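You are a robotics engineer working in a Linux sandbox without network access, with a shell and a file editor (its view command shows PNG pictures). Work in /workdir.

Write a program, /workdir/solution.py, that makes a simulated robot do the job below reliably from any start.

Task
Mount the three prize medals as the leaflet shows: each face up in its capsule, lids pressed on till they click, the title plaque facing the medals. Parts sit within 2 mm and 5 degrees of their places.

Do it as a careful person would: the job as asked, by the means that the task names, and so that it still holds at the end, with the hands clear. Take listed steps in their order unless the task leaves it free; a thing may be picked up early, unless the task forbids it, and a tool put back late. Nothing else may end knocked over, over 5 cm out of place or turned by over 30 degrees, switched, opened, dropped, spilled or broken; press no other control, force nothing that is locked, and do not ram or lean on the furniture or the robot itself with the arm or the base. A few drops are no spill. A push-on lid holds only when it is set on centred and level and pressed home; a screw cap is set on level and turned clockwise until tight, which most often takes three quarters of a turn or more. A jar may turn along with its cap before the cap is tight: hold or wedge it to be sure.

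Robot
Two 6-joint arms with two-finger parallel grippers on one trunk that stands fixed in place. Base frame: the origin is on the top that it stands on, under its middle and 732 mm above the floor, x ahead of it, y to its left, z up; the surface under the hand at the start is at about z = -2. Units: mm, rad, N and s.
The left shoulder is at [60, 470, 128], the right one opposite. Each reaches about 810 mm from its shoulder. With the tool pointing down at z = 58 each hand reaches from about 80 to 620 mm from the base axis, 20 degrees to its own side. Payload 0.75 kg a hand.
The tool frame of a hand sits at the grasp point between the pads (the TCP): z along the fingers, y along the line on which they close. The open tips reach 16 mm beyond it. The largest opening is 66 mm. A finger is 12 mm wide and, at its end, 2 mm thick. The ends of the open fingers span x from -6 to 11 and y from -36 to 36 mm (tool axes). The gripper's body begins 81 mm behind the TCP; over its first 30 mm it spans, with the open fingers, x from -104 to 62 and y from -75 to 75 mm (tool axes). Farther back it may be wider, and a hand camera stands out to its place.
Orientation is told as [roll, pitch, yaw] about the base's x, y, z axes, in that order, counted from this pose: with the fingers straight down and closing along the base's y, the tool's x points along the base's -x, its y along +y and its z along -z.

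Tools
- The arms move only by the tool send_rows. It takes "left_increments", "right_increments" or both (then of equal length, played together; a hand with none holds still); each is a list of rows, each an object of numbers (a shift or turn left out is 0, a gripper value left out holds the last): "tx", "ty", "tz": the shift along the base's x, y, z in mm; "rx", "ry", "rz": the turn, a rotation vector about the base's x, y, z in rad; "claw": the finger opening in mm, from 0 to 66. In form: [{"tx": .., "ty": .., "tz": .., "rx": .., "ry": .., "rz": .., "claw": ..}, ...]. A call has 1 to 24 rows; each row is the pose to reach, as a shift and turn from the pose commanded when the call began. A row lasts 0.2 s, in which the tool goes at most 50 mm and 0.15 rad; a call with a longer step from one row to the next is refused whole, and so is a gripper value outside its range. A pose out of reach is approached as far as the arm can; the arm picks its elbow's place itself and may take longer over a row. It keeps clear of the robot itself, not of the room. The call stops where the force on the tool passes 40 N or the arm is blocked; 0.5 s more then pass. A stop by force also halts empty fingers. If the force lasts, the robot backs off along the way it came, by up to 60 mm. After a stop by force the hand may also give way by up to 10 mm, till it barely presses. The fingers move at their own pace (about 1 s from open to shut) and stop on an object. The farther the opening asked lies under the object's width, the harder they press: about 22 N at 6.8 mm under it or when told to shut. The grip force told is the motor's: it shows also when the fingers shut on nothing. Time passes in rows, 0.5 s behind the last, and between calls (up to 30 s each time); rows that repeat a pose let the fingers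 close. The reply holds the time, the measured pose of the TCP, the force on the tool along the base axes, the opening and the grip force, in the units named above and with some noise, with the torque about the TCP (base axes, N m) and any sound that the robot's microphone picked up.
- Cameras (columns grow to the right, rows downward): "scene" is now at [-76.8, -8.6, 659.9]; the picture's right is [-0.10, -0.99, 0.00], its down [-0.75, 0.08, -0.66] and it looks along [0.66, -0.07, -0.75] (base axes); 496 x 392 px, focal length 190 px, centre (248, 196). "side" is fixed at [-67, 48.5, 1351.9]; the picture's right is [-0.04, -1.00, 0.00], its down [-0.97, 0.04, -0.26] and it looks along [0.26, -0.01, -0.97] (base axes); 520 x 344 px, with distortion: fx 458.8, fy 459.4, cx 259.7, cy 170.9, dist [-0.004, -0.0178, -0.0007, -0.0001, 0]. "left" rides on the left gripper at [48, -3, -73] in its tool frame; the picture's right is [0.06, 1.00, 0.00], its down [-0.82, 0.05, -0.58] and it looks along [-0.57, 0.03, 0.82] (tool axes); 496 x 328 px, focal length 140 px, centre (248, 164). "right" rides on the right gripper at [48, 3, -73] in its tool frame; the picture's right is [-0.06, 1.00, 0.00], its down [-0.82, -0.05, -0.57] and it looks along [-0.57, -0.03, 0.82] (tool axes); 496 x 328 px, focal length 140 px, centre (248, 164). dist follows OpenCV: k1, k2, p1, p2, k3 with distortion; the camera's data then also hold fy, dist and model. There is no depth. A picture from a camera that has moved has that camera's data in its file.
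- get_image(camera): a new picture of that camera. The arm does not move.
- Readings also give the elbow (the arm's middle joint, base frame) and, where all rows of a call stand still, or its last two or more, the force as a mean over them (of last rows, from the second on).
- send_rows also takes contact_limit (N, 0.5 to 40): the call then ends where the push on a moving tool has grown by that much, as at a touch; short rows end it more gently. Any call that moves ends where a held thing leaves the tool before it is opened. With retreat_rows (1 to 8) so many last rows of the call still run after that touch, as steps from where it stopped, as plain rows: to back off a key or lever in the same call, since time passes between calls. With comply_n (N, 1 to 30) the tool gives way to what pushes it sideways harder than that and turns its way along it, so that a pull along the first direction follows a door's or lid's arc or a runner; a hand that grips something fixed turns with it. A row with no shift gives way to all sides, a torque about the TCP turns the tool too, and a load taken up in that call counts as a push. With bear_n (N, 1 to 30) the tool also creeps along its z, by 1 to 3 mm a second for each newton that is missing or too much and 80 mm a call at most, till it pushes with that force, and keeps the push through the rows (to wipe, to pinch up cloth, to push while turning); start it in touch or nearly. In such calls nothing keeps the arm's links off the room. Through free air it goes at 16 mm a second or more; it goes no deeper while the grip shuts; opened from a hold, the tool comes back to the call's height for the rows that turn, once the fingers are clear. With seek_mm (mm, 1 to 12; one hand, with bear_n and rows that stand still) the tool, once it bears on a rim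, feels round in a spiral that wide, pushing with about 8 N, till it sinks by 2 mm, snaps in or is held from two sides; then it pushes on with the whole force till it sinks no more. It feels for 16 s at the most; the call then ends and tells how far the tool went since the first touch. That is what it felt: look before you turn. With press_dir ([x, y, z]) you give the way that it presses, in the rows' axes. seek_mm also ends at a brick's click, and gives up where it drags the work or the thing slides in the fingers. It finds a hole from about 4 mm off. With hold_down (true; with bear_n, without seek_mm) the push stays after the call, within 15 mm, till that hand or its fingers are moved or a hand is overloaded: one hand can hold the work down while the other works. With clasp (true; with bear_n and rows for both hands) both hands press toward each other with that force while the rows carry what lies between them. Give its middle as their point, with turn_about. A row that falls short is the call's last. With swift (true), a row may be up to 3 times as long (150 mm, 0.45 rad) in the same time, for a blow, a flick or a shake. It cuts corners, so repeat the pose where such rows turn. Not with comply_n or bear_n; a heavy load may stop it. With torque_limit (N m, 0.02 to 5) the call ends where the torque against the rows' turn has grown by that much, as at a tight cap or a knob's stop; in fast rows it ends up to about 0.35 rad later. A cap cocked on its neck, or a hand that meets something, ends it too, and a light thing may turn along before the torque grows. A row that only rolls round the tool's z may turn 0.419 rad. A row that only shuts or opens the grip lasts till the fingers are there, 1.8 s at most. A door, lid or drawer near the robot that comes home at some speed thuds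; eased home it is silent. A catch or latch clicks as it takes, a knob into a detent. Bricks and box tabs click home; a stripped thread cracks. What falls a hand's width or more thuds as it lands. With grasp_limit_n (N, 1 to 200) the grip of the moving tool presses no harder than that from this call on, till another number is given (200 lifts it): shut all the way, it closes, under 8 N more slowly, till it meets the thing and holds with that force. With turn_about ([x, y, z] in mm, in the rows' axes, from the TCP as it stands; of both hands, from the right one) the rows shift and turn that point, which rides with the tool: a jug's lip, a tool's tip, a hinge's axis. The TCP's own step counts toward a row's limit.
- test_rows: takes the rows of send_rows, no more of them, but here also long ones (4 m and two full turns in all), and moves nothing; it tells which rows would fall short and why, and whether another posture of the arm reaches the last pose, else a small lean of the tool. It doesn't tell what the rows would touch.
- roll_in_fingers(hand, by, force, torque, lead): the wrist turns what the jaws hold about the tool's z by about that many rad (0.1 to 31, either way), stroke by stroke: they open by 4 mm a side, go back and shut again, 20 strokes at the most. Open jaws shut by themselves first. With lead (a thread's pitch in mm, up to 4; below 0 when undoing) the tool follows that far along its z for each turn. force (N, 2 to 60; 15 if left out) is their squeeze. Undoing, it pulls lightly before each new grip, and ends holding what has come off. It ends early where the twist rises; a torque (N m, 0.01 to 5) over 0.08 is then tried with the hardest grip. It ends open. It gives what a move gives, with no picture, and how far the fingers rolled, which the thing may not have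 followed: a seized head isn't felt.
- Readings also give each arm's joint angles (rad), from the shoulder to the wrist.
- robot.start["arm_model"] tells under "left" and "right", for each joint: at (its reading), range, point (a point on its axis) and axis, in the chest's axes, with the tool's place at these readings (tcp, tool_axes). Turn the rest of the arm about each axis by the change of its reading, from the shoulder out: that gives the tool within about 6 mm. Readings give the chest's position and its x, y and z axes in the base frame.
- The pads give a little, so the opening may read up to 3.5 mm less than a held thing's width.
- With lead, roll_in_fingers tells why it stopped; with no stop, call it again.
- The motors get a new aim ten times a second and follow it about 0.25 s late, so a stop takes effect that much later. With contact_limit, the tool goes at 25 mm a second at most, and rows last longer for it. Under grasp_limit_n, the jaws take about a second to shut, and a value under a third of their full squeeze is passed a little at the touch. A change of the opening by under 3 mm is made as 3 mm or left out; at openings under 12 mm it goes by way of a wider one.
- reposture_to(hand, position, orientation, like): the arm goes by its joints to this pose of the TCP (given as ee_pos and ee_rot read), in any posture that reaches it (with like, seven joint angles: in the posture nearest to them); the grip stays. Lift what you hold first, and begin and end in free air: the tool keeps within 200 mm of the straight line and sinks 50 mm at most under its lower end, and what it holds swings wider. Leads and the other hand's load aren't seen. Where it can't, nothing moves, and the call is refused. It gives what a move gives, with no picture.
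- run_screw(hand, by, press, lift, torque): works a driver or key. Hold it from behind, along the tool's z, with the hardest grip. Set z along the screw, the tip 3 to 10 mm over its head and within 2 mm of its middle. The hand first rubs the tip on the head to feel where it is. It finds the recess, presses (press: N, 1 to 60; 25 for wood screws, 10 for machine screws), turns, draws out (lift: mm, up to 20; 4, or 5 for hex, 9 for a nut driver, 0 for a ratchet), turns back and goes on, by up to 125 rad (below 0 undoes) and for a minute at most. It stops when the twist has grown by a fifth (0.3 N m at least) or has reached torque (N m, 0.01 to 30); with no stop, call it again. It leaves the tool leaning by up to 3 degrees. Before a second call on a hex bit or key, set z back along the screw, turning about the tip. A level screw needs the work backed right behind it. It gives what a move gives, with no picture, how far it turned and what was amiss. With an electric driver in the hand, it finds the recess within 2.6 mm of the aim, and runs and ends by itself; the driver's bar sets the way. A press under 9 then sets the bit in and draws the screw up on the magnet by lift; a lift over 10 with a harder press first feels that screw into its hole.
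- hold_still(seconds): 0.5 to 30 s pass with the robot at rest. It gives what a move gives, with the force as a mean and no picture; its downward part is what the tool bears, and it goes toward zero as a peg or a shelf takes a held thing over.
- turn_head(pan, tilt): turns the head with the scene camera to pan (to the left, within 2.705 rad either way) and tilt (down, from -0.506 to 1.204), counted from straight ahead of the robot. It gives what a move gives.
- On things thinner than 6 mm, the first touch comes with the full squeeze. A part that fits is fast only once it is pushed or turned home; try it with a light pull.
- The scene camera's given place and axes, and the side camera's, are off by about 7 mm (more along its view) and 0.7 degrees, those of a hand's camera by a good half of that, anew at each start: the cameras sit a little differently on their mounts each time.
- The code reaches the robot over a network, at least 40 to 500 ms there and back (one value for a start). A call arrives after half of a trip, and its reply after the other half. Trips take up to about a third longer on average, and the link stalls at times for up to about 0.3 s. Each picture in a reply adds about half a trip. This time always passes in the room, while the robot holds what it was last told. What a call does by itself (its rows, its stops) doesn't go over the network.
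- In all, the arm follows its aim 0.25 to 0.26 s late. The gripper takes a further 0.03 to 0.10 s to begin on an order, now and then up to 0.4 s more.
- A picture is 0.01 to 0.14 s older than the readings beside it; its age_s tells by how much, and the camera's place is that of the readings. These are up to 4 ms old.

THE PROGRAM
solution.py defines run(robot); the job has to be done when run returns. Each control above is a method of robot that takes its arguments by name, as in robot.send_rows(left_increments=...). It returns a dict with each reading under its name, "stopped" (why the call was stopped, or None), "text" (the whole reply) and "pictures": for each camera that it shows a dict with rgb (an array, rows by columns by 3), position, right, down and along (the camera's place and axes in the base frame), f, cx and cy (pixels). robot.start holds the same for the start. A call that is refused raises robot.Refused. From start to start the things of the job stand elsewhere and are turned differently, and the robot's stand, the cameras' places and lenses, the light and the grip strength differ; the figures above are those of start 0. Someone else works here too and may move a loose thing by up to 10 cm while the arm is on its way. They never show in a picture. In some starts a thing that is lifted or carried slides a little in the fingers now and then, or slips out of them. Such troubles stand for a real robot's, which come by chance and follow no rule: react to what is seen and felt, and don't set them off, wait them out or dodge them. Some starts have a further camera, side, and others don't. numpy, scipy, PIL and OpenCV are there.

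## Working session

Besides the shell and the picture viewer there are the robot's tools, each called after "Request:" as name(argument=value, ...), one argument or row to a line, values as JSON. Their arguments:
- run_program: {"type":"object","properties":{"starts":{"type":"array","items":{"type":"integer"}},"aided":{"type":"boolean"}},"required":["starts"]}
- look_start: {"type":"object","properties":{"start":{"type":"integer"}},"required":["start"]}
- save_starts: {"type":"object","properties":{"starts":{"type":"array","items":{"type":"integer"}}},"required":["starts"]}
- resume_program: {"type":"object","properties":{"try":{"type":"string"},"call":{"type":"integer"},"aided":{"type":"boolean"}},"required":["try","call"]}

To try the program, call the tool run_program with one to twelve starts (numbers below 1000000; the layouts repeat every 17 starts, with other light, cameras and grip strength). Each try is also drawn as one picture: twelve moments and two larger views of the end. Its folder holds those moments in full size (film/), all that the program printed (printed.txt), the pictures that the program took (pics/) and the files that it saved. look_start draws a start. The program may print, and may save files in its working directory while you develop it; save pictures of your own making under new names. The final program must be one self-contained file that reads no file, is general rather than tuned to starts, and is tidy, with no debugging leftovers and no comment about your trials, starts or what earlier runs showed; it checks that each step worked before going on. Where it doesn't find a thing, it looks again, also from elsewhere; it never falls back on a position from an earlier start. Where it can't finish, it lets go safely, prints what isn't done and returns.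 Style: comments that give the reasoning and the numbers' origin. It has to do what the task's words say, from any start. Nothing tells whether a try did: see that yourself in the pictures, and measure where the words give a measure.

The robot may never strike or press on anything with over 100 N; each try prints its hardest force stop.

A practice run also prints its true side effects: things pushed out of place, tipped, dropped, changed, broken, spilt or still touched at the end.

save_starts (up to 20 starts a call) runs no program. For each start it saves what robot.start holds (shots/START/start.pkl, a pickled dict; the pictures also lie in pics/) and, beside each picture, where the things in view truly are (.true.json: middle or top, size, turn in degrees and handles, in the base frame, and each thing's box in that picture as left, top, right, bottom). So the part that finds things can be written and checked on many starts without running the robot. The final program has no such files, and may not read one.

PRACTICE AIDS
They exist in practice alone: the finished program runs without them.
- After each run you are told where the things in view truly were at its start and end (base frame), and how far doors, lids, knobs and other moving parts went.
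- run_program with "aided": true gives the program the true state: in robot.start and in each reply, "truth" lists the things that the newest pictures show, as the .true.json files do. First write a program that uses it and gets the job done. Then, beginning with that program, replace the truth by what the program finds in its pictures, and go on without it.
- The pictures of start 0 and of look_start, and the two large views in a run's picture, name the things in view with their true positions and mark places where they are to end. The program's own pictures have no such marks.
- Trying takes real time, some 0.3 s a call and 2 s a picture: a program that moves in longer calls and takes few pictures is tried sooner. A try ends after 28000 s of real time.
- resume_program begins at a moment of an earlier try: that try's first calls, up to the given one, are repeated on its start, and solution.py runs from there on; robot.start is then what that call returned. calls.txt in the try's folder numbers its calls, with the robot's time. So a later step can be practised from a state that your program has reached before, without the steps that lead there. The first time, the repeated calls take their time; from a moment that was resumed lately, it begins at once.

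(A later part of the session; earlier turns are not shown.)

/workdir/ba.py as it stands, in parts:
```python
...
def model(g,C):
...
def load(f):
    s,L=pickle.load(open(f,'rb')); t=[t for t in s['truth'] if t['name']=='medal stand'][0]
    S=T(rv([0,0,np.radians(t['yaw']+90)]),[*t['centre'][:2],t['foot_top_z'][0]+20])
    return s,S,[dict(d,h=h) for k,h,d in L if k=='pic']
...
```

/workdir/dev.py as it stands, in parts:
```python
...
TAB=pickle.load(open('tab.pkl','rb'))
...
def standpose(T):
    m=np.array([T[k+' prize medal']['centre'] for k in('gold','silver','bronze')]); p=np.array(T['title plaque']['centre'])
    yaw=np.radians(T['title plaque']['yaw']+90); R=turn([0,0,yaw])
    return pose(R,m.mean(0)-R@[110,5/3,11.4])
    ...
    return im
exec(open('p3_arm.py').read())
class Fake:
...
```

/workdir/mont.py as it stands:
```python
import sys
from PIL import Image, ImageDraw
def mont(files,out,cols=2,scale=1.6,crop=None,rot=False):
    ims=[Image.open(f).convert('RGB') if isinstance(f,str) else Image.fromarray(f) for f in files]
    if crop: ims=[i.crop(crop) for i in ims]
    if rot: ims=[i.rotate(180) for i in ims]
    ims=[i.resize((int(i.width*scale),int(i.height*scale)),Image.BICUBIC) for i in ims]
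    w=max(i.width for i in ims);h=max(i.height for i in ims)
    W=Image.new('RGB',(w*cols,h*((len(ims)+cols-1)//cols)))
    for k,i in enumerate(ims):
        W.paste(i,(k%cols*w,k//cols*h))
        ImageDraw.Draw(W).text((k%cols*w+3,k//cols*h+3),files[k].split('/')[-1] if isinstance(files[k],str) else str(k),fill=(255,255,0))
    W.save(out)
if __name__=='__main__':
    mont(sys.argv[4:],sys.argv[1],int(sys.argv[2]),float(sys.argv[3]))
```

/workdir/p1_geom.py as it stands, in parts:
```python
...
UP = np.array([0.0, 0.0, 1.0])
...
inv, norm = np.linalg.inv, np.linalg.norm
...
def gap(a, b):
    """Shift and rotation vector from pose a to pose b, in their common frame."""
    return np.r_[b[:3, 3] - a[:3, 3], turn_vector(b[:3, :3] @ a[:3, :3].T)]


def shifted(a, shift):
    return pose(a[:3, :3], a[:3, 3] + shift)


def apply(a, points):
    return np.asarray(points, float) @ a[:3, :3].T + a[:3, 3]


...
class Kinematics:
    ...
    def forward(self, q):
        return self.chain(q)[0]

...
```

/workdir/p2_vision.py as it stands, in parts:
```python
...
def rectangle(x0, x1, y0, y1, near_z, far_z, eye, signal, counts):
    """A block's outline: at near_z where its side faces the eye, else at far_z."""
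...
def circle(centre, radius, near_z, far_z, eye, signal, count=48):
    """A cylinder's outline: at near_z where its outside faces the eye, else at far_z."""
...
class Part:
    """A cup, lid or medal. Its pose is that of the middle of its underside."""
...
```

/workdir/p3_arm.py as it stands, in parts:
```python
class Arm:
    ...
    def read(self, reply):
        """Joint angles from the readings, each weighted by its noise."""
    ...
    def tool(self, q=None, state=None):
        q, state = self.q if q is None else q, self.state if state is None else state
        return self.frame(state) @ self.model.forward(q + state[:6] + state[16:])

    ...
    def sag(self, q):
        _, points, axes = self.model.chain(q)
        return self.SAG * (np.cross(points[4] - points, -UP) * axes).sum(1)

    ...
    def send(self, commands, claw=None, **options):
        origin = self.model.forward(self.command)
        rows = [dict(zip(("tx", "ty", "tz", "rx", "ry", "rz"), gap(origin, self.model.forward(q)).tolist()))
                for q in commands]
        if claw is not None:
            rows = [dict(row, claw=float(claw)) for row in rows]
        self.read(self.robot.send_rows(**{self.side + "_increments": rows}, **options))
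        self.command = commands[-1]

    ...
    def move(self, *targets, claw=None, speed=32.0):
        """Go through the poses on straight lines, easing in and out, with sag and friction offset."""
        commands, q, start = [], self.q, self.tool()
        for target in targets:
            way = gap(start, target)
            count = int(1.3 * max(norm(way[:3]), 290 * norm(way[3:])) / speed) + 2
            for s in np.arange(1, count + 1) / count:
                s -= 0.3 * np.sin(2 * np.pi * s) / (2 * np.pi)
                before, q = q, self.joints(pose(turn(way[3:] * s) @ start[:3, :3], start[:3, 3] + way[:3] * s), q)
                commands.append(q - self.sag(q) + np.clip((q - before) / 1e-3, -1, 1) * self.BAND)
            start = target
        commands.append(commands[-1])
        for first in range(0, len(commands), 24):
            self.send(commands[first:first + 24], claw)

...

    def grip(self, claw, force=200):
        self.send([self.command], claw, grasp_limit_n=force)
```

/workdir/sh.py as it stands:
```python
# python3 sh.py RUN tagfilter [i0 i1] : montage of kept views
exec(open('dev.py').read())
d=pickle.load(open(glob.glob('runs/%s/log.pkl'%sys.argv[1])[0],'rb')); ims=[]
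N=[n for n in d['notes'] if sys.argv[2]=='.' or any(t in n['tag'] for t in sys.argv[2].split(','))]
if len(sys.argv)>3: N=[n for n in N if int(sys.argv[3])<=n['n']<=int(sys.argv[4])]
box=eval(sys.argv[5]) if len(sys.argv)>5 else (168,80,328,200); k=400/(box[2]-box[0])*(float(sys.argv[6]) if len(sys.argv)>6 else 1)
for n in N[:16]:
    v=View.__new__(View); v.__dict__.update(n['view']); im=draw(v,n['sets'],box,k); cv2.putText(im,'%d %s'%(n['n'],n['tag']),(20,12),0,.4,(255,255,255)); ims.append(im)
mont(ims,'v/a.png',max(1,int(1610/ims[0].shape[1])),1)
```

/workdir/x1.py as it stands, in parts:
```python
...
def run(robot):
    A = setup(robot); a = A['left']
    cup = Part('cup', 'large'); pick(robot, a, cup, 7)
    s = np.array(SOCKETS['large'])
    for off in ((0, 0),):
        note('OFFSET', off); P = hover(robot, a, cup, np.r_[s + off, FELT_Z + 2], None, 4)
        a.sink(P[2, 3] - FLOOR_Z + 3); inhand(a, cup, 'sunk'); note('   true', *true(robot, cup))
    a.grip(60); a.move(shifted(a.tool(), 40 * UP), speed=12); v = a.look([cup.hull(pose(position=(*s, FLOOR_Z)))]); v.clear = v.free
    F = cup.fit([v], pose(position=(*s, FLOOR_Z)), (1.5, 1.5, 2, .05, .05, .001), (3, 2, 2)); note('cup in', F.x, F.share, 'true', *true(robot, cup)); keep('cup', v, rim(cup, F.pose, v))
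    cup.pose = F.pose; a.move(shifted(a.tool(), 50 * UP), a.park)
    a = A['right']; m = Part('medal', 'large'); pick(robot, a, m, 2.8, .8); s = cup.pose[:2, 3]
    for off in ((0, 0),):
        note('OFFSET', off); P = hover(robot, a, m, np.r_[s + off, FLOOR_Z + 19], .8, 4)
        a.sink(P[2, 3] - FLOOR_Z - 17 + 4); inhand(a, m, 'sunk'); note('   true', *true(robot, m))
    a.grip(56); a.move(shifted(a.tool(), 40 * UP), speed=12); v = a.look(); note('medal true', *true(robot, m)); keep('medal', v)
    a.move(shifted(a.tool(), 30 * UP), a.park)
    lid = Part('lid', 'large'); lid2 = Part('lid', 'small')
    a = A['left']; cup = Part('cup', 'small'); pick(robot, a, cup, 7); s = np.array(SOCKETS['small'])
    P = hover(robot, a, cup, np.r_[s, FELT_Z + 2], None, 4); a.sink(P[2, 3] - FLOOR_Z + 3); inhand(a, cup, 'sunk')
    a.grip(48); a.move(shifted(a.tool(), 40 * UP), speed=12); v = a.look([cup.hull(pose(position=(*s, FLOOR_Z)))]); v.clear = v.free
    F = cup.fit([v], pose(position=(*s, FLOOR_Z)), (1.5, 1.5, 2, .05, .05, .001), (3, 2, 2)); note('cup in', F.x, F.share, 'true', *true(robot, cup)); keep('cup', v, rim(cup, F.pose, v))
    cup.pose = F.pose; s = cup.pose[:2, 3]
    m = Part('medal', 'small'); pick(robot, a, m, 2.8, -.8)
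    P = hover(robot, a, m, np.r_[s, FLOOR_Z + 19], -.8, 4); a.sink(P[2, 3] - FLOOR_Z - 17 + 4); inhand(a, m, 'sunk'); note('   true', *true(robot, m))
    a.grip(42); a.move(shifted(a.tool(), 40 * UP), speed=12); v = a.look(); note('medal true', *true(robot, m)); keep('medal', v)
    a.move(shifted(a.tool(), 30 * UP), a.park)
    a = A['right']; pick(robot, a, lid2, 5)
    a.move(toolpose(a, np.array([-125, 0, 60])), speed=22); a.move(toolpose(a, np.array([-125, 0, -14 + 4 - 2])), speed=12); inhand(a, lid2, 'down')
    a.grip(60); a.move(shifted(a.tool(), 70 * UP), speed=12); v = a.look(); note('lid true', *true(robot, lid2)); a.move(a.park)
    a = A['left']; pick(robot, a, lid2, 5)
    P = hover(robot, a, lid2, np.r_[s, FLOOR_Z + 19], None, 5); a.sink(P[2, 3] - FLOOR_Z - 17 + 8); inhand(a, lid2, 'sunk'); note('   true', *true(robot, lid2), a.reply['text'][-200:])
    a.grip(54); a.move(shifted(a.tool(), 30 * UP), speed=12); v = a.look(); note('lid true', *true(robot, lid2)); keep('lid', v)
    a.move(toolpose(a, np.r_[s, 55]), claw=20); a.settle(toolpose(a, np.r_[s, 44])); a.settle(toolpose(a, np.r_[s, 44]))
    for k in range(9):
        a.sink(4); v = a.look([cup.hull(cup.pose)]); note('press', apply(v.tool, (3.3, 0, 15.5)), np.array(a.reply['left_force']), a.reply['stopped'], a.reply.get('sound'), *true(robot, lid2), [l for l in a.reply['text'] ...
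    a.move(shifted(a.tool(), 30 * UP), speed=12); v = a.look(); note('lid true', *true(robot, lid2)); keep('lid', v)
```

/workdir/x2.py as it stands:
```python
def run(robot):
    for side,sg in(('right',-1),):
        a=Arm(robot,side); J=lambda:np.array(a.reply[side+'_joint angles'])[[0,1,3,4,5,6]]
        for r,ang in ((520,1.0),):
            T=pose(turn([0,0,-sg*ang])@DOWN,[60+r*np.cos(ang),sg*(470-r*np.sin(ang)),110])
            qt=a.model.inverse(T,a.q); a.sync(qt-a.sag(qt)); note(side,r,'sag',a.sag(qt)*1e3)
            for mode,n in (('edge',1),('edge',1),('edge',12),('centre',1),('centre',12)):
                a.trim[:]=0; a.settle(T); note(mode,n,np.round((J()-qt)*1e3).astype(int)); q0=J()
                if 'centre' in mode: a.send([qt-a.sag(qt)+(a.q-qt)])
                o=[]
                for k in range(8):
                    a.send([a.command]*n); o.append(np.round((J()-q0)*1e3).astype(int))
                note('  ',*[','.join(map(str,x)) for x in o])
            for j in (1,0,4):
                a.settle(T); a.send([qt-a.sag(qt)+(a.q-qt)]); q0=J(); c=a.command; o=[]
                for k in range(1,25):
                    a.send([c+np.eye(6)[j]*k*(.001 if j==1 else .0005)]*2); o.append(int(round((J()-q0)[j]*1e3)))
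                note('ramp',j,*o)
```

```bash
cd /workdir
python3 - <<'E'
s=open('p3_arm.py').read()
a=s.index("    def grip(")
s=s[:a]+'''    def grip(self, claw, force=200, ease=0.0):
        """Move the fingers with the joints unloaded; a joint on the verge of sliding would jump."""
        rest = self.q - self.sag(self.q) - ease * self.BAND * np.eye(6)[1]
        self.send([rest] * 2)
        self.send([rest], claw, grasp_limit_n=force)
'''
s=s.replace('''        origin = self.model.forward(self.command)
        rows =''','''        origin = self.model.forward(self.command)
        way = gap(origin, self.model.forward(commands[0]))
        count = int(max(norm(way[:3]) / 35, norm(way[3:]) / 0.12))
        commands = [self.command + (commands[0] - self.command) * (k + 1) / (count + 1) for k in range(count)] + commands
        rows =''').replace("range(0, len(commands), 24):\n            self.send(commands[first:first + 24], claw)","range(0, len(commands), 22):\n            self.send(commands[first:first + 22], claw)")
open('p3_arm.py','w').write(s)
s=open('x1.py').read()
a=s.index("    cup = Part('cup', 'large')"); b=s.index("    lid = Part('lid', 'large')")
s=s[:a]+s[b:]
a=s.index("    m = Part('medal', 'small')"); b=s.index("    a.move(shifted(a.tool(), 30 * UP), a.park)")
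s=s[:a]+s[b:]
s=s.replace(", a.reply['text'][-200:]","").replace("a.grip(54)","a.grip(52, ease=.5)").replace("range(9)","range(8)")
open('x1.py','w').write(s)
E
./mk.sh x1.py
```

```text
(no output)
```

Request:
run_program(
  starts=[0],
  aided=true,
)

```text
start 0: the program ran to its end; ended at 190 s after 122 calls; force stops 0; side effects: none; picture: runs/015_start0/film.png
truly, at the start (base frame, mm): small capsule cup middle [248.0, 296.0, 20.0], turned -15.0 degrees; bronze prize medal middle [383.0, 2.0, 23.0], turned -96.0 degrees; large capsule cup middle [267.0, 190.0, 20.0], turned -96.0 degrees; gold prize medal middle [374.0, -87.0, 23.0], turned -96.0 degrees; medium capsule cup middle [316.0, 295.0, 20.0], turned -161.0 degrees; silver prize medal middle [393.0, 97.0, 23.0], turned -96.0 degrees; title plaque middle [428.0, 214.0, 28.0], turned -96.0 degrees; large capsule lid middle [161.0, -301.0, 10.0], turned -45.0 degrees; medium capsule lid middle [169.0, -154.0, 13.0], turned -169.0 degrees; medal stand middle [274.0, 13.0, 25.0], turned -96.0 degrees; medal board middle [319.0, 9.0, 10.0], turned -96.0 degrees; library seal press lever middle [342.0, 585.0, 130.0], turned to -0.0 degrees (shut 0.0, open 26.0); library seal press seal die middle [369.0, 582.0, 56.0], slid to -0.0 (shut 0.0, open 16.0); sleeve heat sealer bar middle [627.0, 324.0, 94.0], turned to -0.0 degrees (shut 0.0, open 24.0); medal leaflet middle [584.0, -15.0, 130.0], turned -100.0 degrees; library seal press middle [369.0, 582.0, 48.0], turned -96.0 degrees
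truly, at the end (base frame, mm): small capsule cup middle [272.0, 89.0, 36.0], turned -32.0 degrees; bronze prize medal middle [383.0, 2.0, 23.0], turned -96.0 degrees; large capsule cup middle [267.0, 190.0, 20.0], turned -96.0 degrees; gold prize medal middle [374.0, -87.0, 23.0], turned -96.0 degrees; medium capsule cup middle [316.0, 295.0, 20.0], turned -161.0 degrees; silver prize medal middle [393.0, 97.0, 23.0], turned -96.0 degrees; title plaque middle [428.0, 214.0, 28.0], turned -96.0 degrees; small capsule lid middle [272.0, 89.0, 43.0], turned 140.0 degrees; large capsule lid middle [161.0, -301.0, 10.0], turned -45.0 degrees; medium capsule lid middle [169.0, -154.0, 13.0], turned -170.0 degrees; medal stand middle [274.0, 13.0, 25.0], turned -96.0 degrees; medal board middle [319.0, 9.0, 10.0], turned -96.0 degrees; numbering press knob middle [244.0, -562.0, 73.0], turned to -0.0 degrees (shut 0.0, open 18.0); numbering press middle [248.0, -562.0, 41.0], turned -96.0 degrees; postage printer print key middle [531.0, -380.0, 128.0], slid to -0.0 (shut 0.0, open 3.0); medal leaflet middle [584.0, -15.0, 130.0], turned -100.0 degrees
truly, parts that move: library seal press lever turns from 0 (shut) to 26 (open) degrees: -0 at the start, -0 to -0 on the way, -0 at the end; library seal press seal die slides from 0 (shut) to 16 (open) mm: -0 at the start, -0 to -0 on the way, -0 at the end; sleeve heat sealer bar turns from 0 (shut) to 24 (open) degrees: -0 at the start, -0 to -0 on the way, -0 at the end; numbering press knob turns from 0 (shut) to 18 (open) degrees: -0 at the start, -0 to -0 on the way, -0 at the end; postage printer print key slides from 0 (shut) to 3 (open) mm: -0 at the start, -0 to -0 on the way, -0 at the end
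```

```bash
cd /workdir && sed -n '3,200p' runs/015_start0/notes.txt | cut -c1-150; python3 sh.py 015_start0 . 70 200
```

```text
22 small cup look [-0.39 -1.18  0.12] 1.00
25  pre [-1.25  0.38  0.22] 0.95 18 err [ 0.86 -0.13 10.16]
27  pre [-0.06  0.18  0.27] 0.98 17 err [-1.07  1.38 -0.01]
29  pre [-0.14 -0.09 -0.18] 0.97 17 err [-0.64  0.83 -1.6 ]
31  pre [0.13 0.07 0.06] 0.95 17 err [-0.16 -0.07  0.59]
33  grip 37.30 11.30
35   lifted held [ 2.14 -0.06 26.23] [0.07 0.11] 0.85 stand 18 0.86 at [-57.44 277.17  46.8 ] w 37.10 F [ 1.  -0.1 -3.8]
37   above held [ 2.13 -0.12 26.05] [0.23 0.42] 0.93 stand 76 0.92 at [-10.61  77.7   30.83] w 37.10 F [-0.5 -0.2  2.6]
39   hover held [ 2.15 -0.11 26.02] [0.14 0.4 ] 0.91 stand 67 0.96 at [-10.77  76.64  22.43] w 37.10 F [ 1.3 -0.5  1.5]
41   hover held [ 2.15 -0.11 26.02] [0.14 0.42] 0.93 stand 66 0.93 at [-11.15  76.12  22.52] w 37.10 F [-0.8  1.8  1.4]
43   hover held [ 2.15 -0.12 26.01] [0.12 0.52] 0.89 stand 72 0.89 at [-9.16 76.56 24.66] w 37.10 F [1.1 0.2 1.9]
45   hover held [ 2.2  -0.13 25.97] [-0.   0.5] 0.91 stand 67 0.87 at [-10.3   75.93  24.07] w 37.10 F [ 0.1 -1.1  1.7]
47   sunk held [ 1.64 -0.23 25.88] [0.99 1.08] 0.97 stand 66 0.94 at [-11.02  76.89  16.07] w 37.10 F [-0.7  4.8  7.7]
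51 cup in [-0.39  0.54 -0.12 -0.02 -0.01  0.  ] 1.00 true [-10.81  76.45  15.9 ] 0 -32.00
54 small lid look [-1.94  0.16  1.04] 0.99
57  pre [ 0.38  0.73 -1.47] 0.92 20 err [ 1.55 -0.6  11.31]
59  pre [ 0.2   0.06 -0.46] 0.88 16 err [-0.62 -0.14  1.26]
61  pre [-0.07  0.09  0.04] 0.85 17 err [-0.29  0.25  0.33]
63  grip 43.00 11.40
65   lifted held [ 2.82  0.07 19.21] [-2.35  0.3 ] 0.87 stand 33 0.53 at [ 125.54 -194.93   44.14] w 43.00 F [-0.6 -0.3 -4.6]
68   down held [ 2.42  0.18 18.98] [-0.53 -0.56] 0.73 stand 29 0.85 at [-124.66    2.34  -13.88] w 43.00 F [0.3 0.  7.1]
72 lid true [-124.67    2.14  -14.1 ] 0 123.00
76 small lid look [-1.2   2.33  2.17] 1.00
79  pre [ 0.43  0.57 -2.65] 0.97 44 err [ 0.88 -0.38 10.87]
81  pre [ 0.42  0.03 -0.73] 0.99 40 err [-0.4  1.1 -0.3]
83  grip 43.00 10.60
85   lifted held [ 2.73 -0.36 19.23] [-1.2   0.88] 0.94 stand 64 0.70 at [-125.96    5.43   28.37] w 43.00 F [ 0.4  1.  -4.2]
87   above held [ 2.86 -0.22 19.  ] [-1.51  0.43] 0.93 stand 84 0.94 at [-11.52  76.39  43.57] w 43.00 F [ 0.5 -0.1  3.3]
89   hover held [ 2.71 -0.26 19.19] [-0.86  0.55] 0.89 stand 76 0.95 at [-10.74  77.51  34.83] w 43.00 F [ 0.7 -0.2  2.3]
91   hover held [ 2.92 -0.19 18.95] [-1.54  0.18] 0.90 stand 77 0.93 at [-10.49  76.03  34.01] w 43.00 F [ 0.8 -1.1  2.6]
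93   hover held [ 2.85 -0.24 18.99] [-1.29  0.6 ] 0.90 stand 79 0.96 at [-10.19  76.47  35.55] w 43.00 F [0.1 0.1 2.3]
95   hover held [ 2.82 -0.27 19.15] [-1.34  0.98] 0.83 stand 78 0.95 at [-10.44  76.64  35.37] w 43.00 F [ 0.8 -0.1  2.3]
97   sunk held [ 3.16 -0.2  18.45] [-3.1  -0.08] 0.61 stand 79 0.99 at [-12.24  78.48  26.93] w 43.00 F [0.3 0.7 5.8]
97    true [-10.81  76.45  27.9 ] 1 140.00
101 lid true [-10.81  76.45  27.9 ] 0 140.00
106 press [-11.61  77.79  39.48] [-0.5  1.2  2.2] None None [-10.81  76.45  27.9 ] 0 140.00 []
108 press [-11.98  78.2   36.97] [-2.2  5.6  4.6] None None [-10.81  76.45  27.9 ] 0 140.00 []
110 press [-11.68  77.76  36.7 ] [-0.6  2.8  9.1] None None [-10.81  76.45  27.9 ] 1 140.00 []
112 press [-11.23  77.18  36.61] [-2.2  5.6 11.8] None None [-10.71  75.45  26.9 ] 1 140.00 []
114 press [-10.88  76.66  36.51] [-1.   1.9 17.7] None None [-9.61 74.56 26.9 ] 1 140.00 []
116 press [-10.94  76.31  35.55] [-4.2  6.8 20. ] None None [-9.61 74.56 25.9 ] 1 140.00 []
118 press [-10.8   76.3   35.47] [-2.9  6.2 22.4] None None [-9.61 74.56 25.9 ] 1 140.00 []
120 press [-10.66  76.22  35.45] [-2.4  5.4 28.3] None None [-9.61 74.56 25.9 ] 1 140.00 []
122 lid true [-9.61 74.56 26.9 ] 0 140.00
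```

View /workdir/v/a.png

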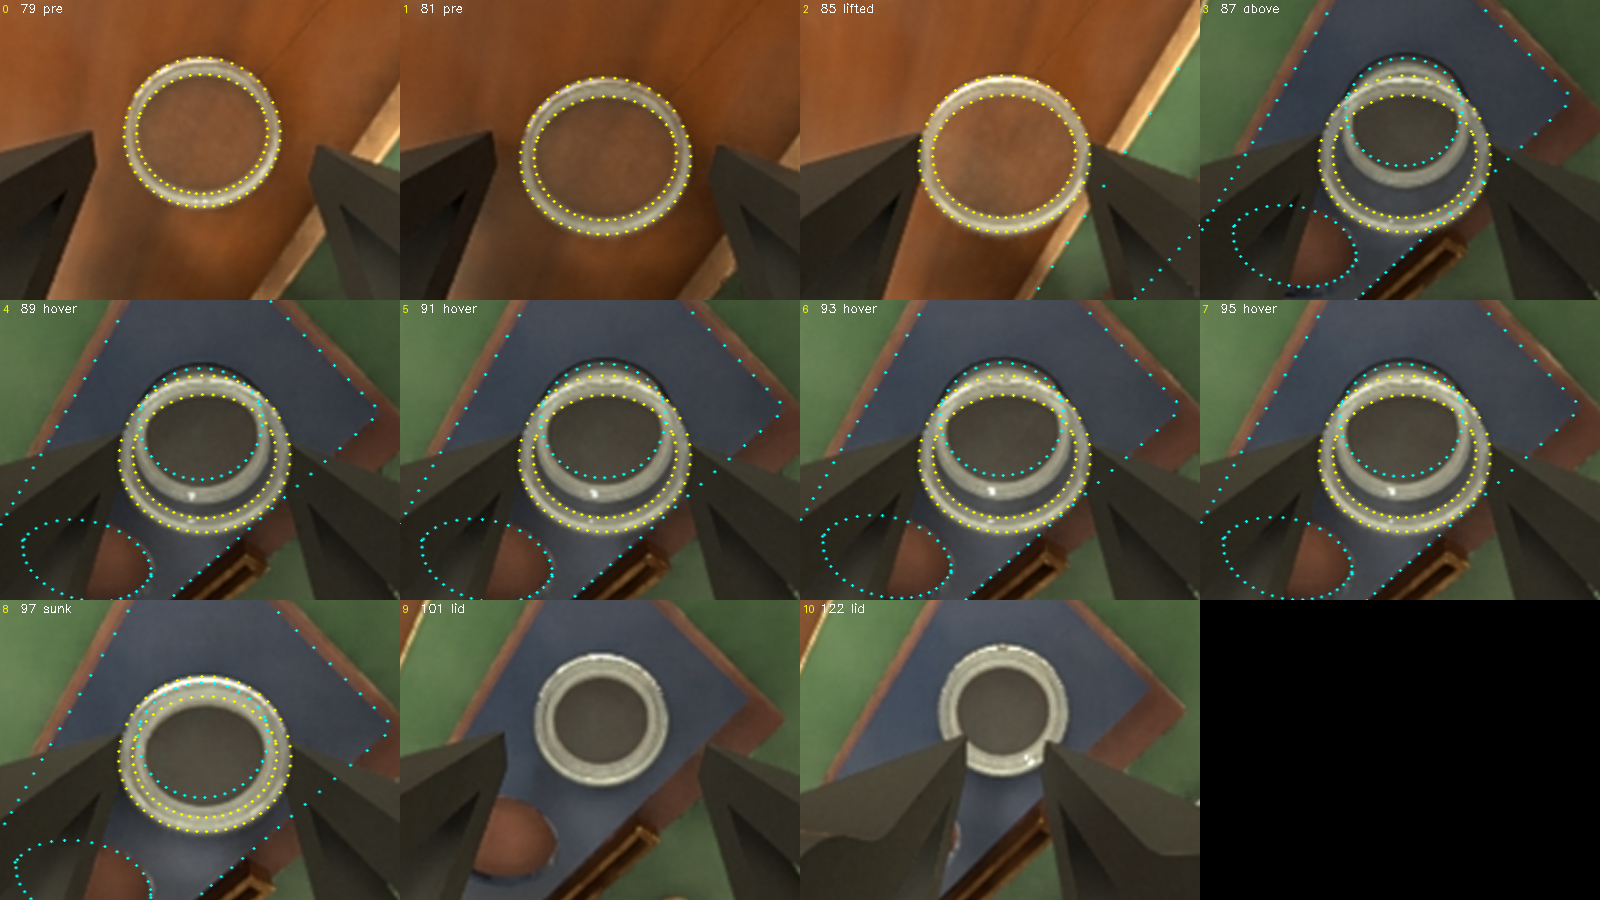

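```bash
cd /workdir && cat > t.py <<'E'
exec(open('dev.py').read())
d=pickle.load(open('runs/015_start0/log.pkl','rb')); K=set(d['start'])
for i,(n,k,r) in enumerate(d['calls']):
    ex=set(r)-K-{'stopped','text'}
    if ex and n!='get_image': print(i+1,{e:r[e] for e in ex if 'allow' not in e})  if any('allow' not in e for e in ex) else 0
    if i>100 and n=='get_image': print(i+1,[(t['name'][:12],t['centre'],t.get('foot_top_z')) for t in r['truth'] if 'small caps' in t['name'] or 'stand' in t['name']])
print(d['calls'][114][2]['text'])
E
python3 t.py; grep -i -n 'click\|sound\|heard' -r runs/015_start0/*.txt | head; sed -n '108,118p' runs/015_start0/calls.txt | cut -c1-200
```

```text
24 {'right_mean force': [4.87, 2.13, 2.25], 'left_mean force': [0.89, 0.08, 2.8]}
26 {'right_mean force': [4.41, 2.0, 2.01], 'left_mean force': [0.74, 0.14, 2.28]}
28 {'right_mean force': [4.61, 1.79, 2.22], 'left_mean force': [1.06, -0.67, 2.33]}
30 {'right_mean force': [3.93, 1.74, 2.17], 'left_mean force': [1.11, 0.34, 2.52]}
33 {'right_mean force': [4.52, 1.66, 2.15], 'left_mean force': [-0.72, 0.57, -0.3]}
38 {'right_mean force': [4.66, 1.77, 2.25], 'left_mean force': [0.93, -0.53, 2.46]}
40 {'right_mean force': [4.36, 1.81, 2.06], 'left_mean force': [0.54, 0.45, 2.36]}
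42 {'right_mean force': [4.24, 1.65, 2.09], 'left_mean force': [1.02, -0.23, 2.36]}
44 {'right_mean force': [4.53, 1.65, 2.24], 'left_mean force': [0.72, -0.58, 2.66]}
49 {'right_mean force': [4.56, 1.74, 2.48], 'left_mean force': [0.72, -1.26, -0.16]}
56 {'right_mean force': [0.77, 0.39, 2.92], 'left_mean force': [-0.31, -0.99, -3.13]}
58 {'right_mean force': [0.92, 0.29, 2.91], 'left_mean force': [0.06, -0.63, -3.6]}
60 {'right_mean force': [1.27, 0.45, 2.67], 'left_mean force': [-0.15, -1.37, -3.18]}
63 {'right_mean force': [-0.99, -0.96, -0.04], 'left_mean force': [-0.03, -1.04, -3.37]}
70 {'right_mean force': [-0.34, -1.3, -0.54], 'left_mean force': [0.07, -1.25, -3.41]}
74 {'right_mean force': [-3.69, 0.64, -3.95], 'left_mean force': [0.05, -1.15, -3.62]}
78 {'right_mean force': [-3.85, 0.6, -3.9], 'left_mean force': [0.26, -0.93, 2.52]}
80 {'right_mean force': [-3.78, 0.51, -3.75], 'left_mean force': [0.38, 0.13, 2.49]}
83 {'right_mean force': [-3.88, 0.58, -3.75], 'left_mean force': [0.7, -3.83, 0.09]}
88 {'right_mean force': [-3.63, 0.54, -3.95], 'left_mean force': [0.69, -0.39, 2.35]}
90 {'right_mean force': [-3.55, 0.38, -3.82], 'left_mean force': [1.2, -0.68, 2.61]}
92 {'right_mean force': [-3.9, 0.58, -4.07], 'left_mean force': [0.64, -0.43, 2.89]}
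94 {'right_mean force': [-3.88, 0.44, -3.8], 'left_mean force': [1.0, -0.48, 2.42]}
99 {'right_mean force': [-3.85, 0.77, -3.86], 'left_mean force': [0.66, -1.18, -1.69]}
103 {'right_mean force': [-4.0, 0.94, -3.88], 'left_mean force': [0.42, 0.14, 2.22]}
104 {'right_mean force': [-3.68, 0.4, -3.79], 'left_mean force': [0.53, -0.36, 2.53]}
106 [('small capsul', [271.0, 91.0, 36.0], [28.0, 45.0]), ('small capsul', [271.0, 91.0, 44.0], [39.0, 48.0]), ('medal stand', [274.0, 13.0, 25.0], [12.0, 38.0])]
108 [('small capsul', [271.0, 91.0, 36.0], [27.0, 45.0]), ('small capsul', [271.0, 91.0, 44.0], [39.0, 48.0]), ('medal stand', [274.0, 14.0, 25.0], [12.0, 38.0])]
110 [('small capsul', [271.0, 91.0, 36.0], [27.0, 45.0]), ('small capsul', [271.0, 91.0, 44.0], [39.0, 48.0]), ('medal stand', [274.0, 13.0, 25.0], [12.0, 38.0])]
112 [('small capsul', [271.0, 90.0, 36.0], [27.0, 45.0]), ('small capsul', [271.0, 90.0, 43.0], [39.0, 48.0]), ('medal stand', [274.0, 13.0, 25.0], [12.0, 38.0])]
114 [('small capsul', [272.0, 90.0, 36.0], [27.0, 45.0]), ('small capsul', [272.0, 89.0, 43.0], [38.0, 48.0]), ('medal stand', [274.0, 13.0, 25.0], [12.0, 38.0])]
115 {'heard': 'snap'}
116 [('small capsul', [272.0, 89.0, 36.0], [27.0, 45.0]), ('small capsul', [272.0, 89.0, 42.0], [38.0, 47.0]), ('medal stand', [274.0, 13.0, 25.0], [12.0, 38.0])]
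118 [('small capsul', [272.0, 89.0, 36.0], [27.0, 45.0]), ('small capsul', [272.0, 89.0, 42.0], [37.0, 47.0]), ('medal stand', [274.0, 13.0, 25.0], [12.0, 38.0])]
120 [('small capsul', [272.0, 89.0, 36.0], [27.0, 45.0]), ('small capsul', [272.0, 89.0, 42.0], [37.0, 47.0]), ('medal stand', [274.0, 13.0, 25.0], [12.0, 38.0])]
122 [('small capsul', [272.0, 89.0, 36.0], [28.0, 45.0]), ('small capsul', [272.0, 89.0, 43.0], [38.0, 47.0]), ('medal stand', [274.0, 13.0, 25.0], [12.0, 38.0])]
clock: 184.3
left_ee_pos: [269.1, 82.3, 64.8]
left_ee_rot: [-0.011, -0.013, -1.117]
left_force: [-4.2, 6.8, 20.0]
left_torque: [0.11, 0.05, -0.06]
left_gripper_width: 20.2
left_finger_force: 0.1
left_joint angles: [1.072, 0.37, 0.0, 1.618, 0.012, 1.143, -0.051]
left_elbow: [139.1, 325.9, 386.2]
right_ee_pos: [295.1, -440.5, 234.5]
right_ee_rot: [0.003, -0.035, 0.065]
right_force: [-3.8, 0.3, -3.9]
right_torque: [0.03, -0.07, -0.07]
right_gripper_width: 60.0
right_finger_force: 0.1
right_joint angles: [0.124, -0.424, 0.0, 1.969, 0.002, 1.564, 0.058]
right_elbow: [-9.3, -479.0, 426.2]
left joints allow a turn about the tool's z of: [2.967, -2.967]
chest position: [0.1, 0.1, 128.1]
chest axes: [[1.0, 0.0, 0.0002], [0.0, 1.0, 0.0001], [-0.0002, -0.0001, 1.0]]
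head pan, tilt: [-0.103, 0.848]
heard: snap
108 178.3 s get_image
109 179.7 s send_rows
110 179.8 s get_image
111 181.2 s send_rows
112 181.4 s get_image
113 182.8 s send_rows
114 182.9 s get_image
115 184.3 s send_rows
116 184.5 s get_image
117 185.9 s send_rows
118 186.1 s get_image
```

```bash
cd /workdir
cat > t.py <<'E'
exec(open('dev.py').read())
im=np.full((760,1500,3),255,np.uint8); P=lambda p:(int(750-p[1]*1.05),int(470-p[0]*1.05))
def rect(c,sx,sy,col): cv2.rectangle(im,P((c[0]-sx/2,c[1]-sy/2)),P((c[0]+sx/2,c[1]+sy/2)),col,1)
rect((45,0),250,620,(0,128,0)); rect((0,0),100,236,(0,0,200))
for k,T in TAB.items():
    S=inv(standpose(T))
    for sh in(470,-470): cv2.circle(im,P(apply(S,(60,sh,0))),4,(0,0,0),-1)
    cv2.circle(im,P(apply(S,(0,0,0))),4,(0,0,0),-1)
    for n,t in T.items():
        p=apply(S,t['centre'])
        if 'capsule' in n:
            cv2.circle(im,P(p),int(t['size'][0]/2*1.05),(200,0,0) if 'cup' in n else (0,140,200),1); cv2.putText(im,'%d'%k+('/%d'%t['tilt'] if t['tilt'] else ''),(P(p)[0]-12,P(p)[1]+4),0,.33,(0,0,0))
        elif 'size' in t and n not in('medal stand','medal board'): rect(p,t['size'][1],t['size'][0],(150,150,150))
mont([im],'v/a.png',1,1)
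E
python3 t.py
```

```text
(no output)
```

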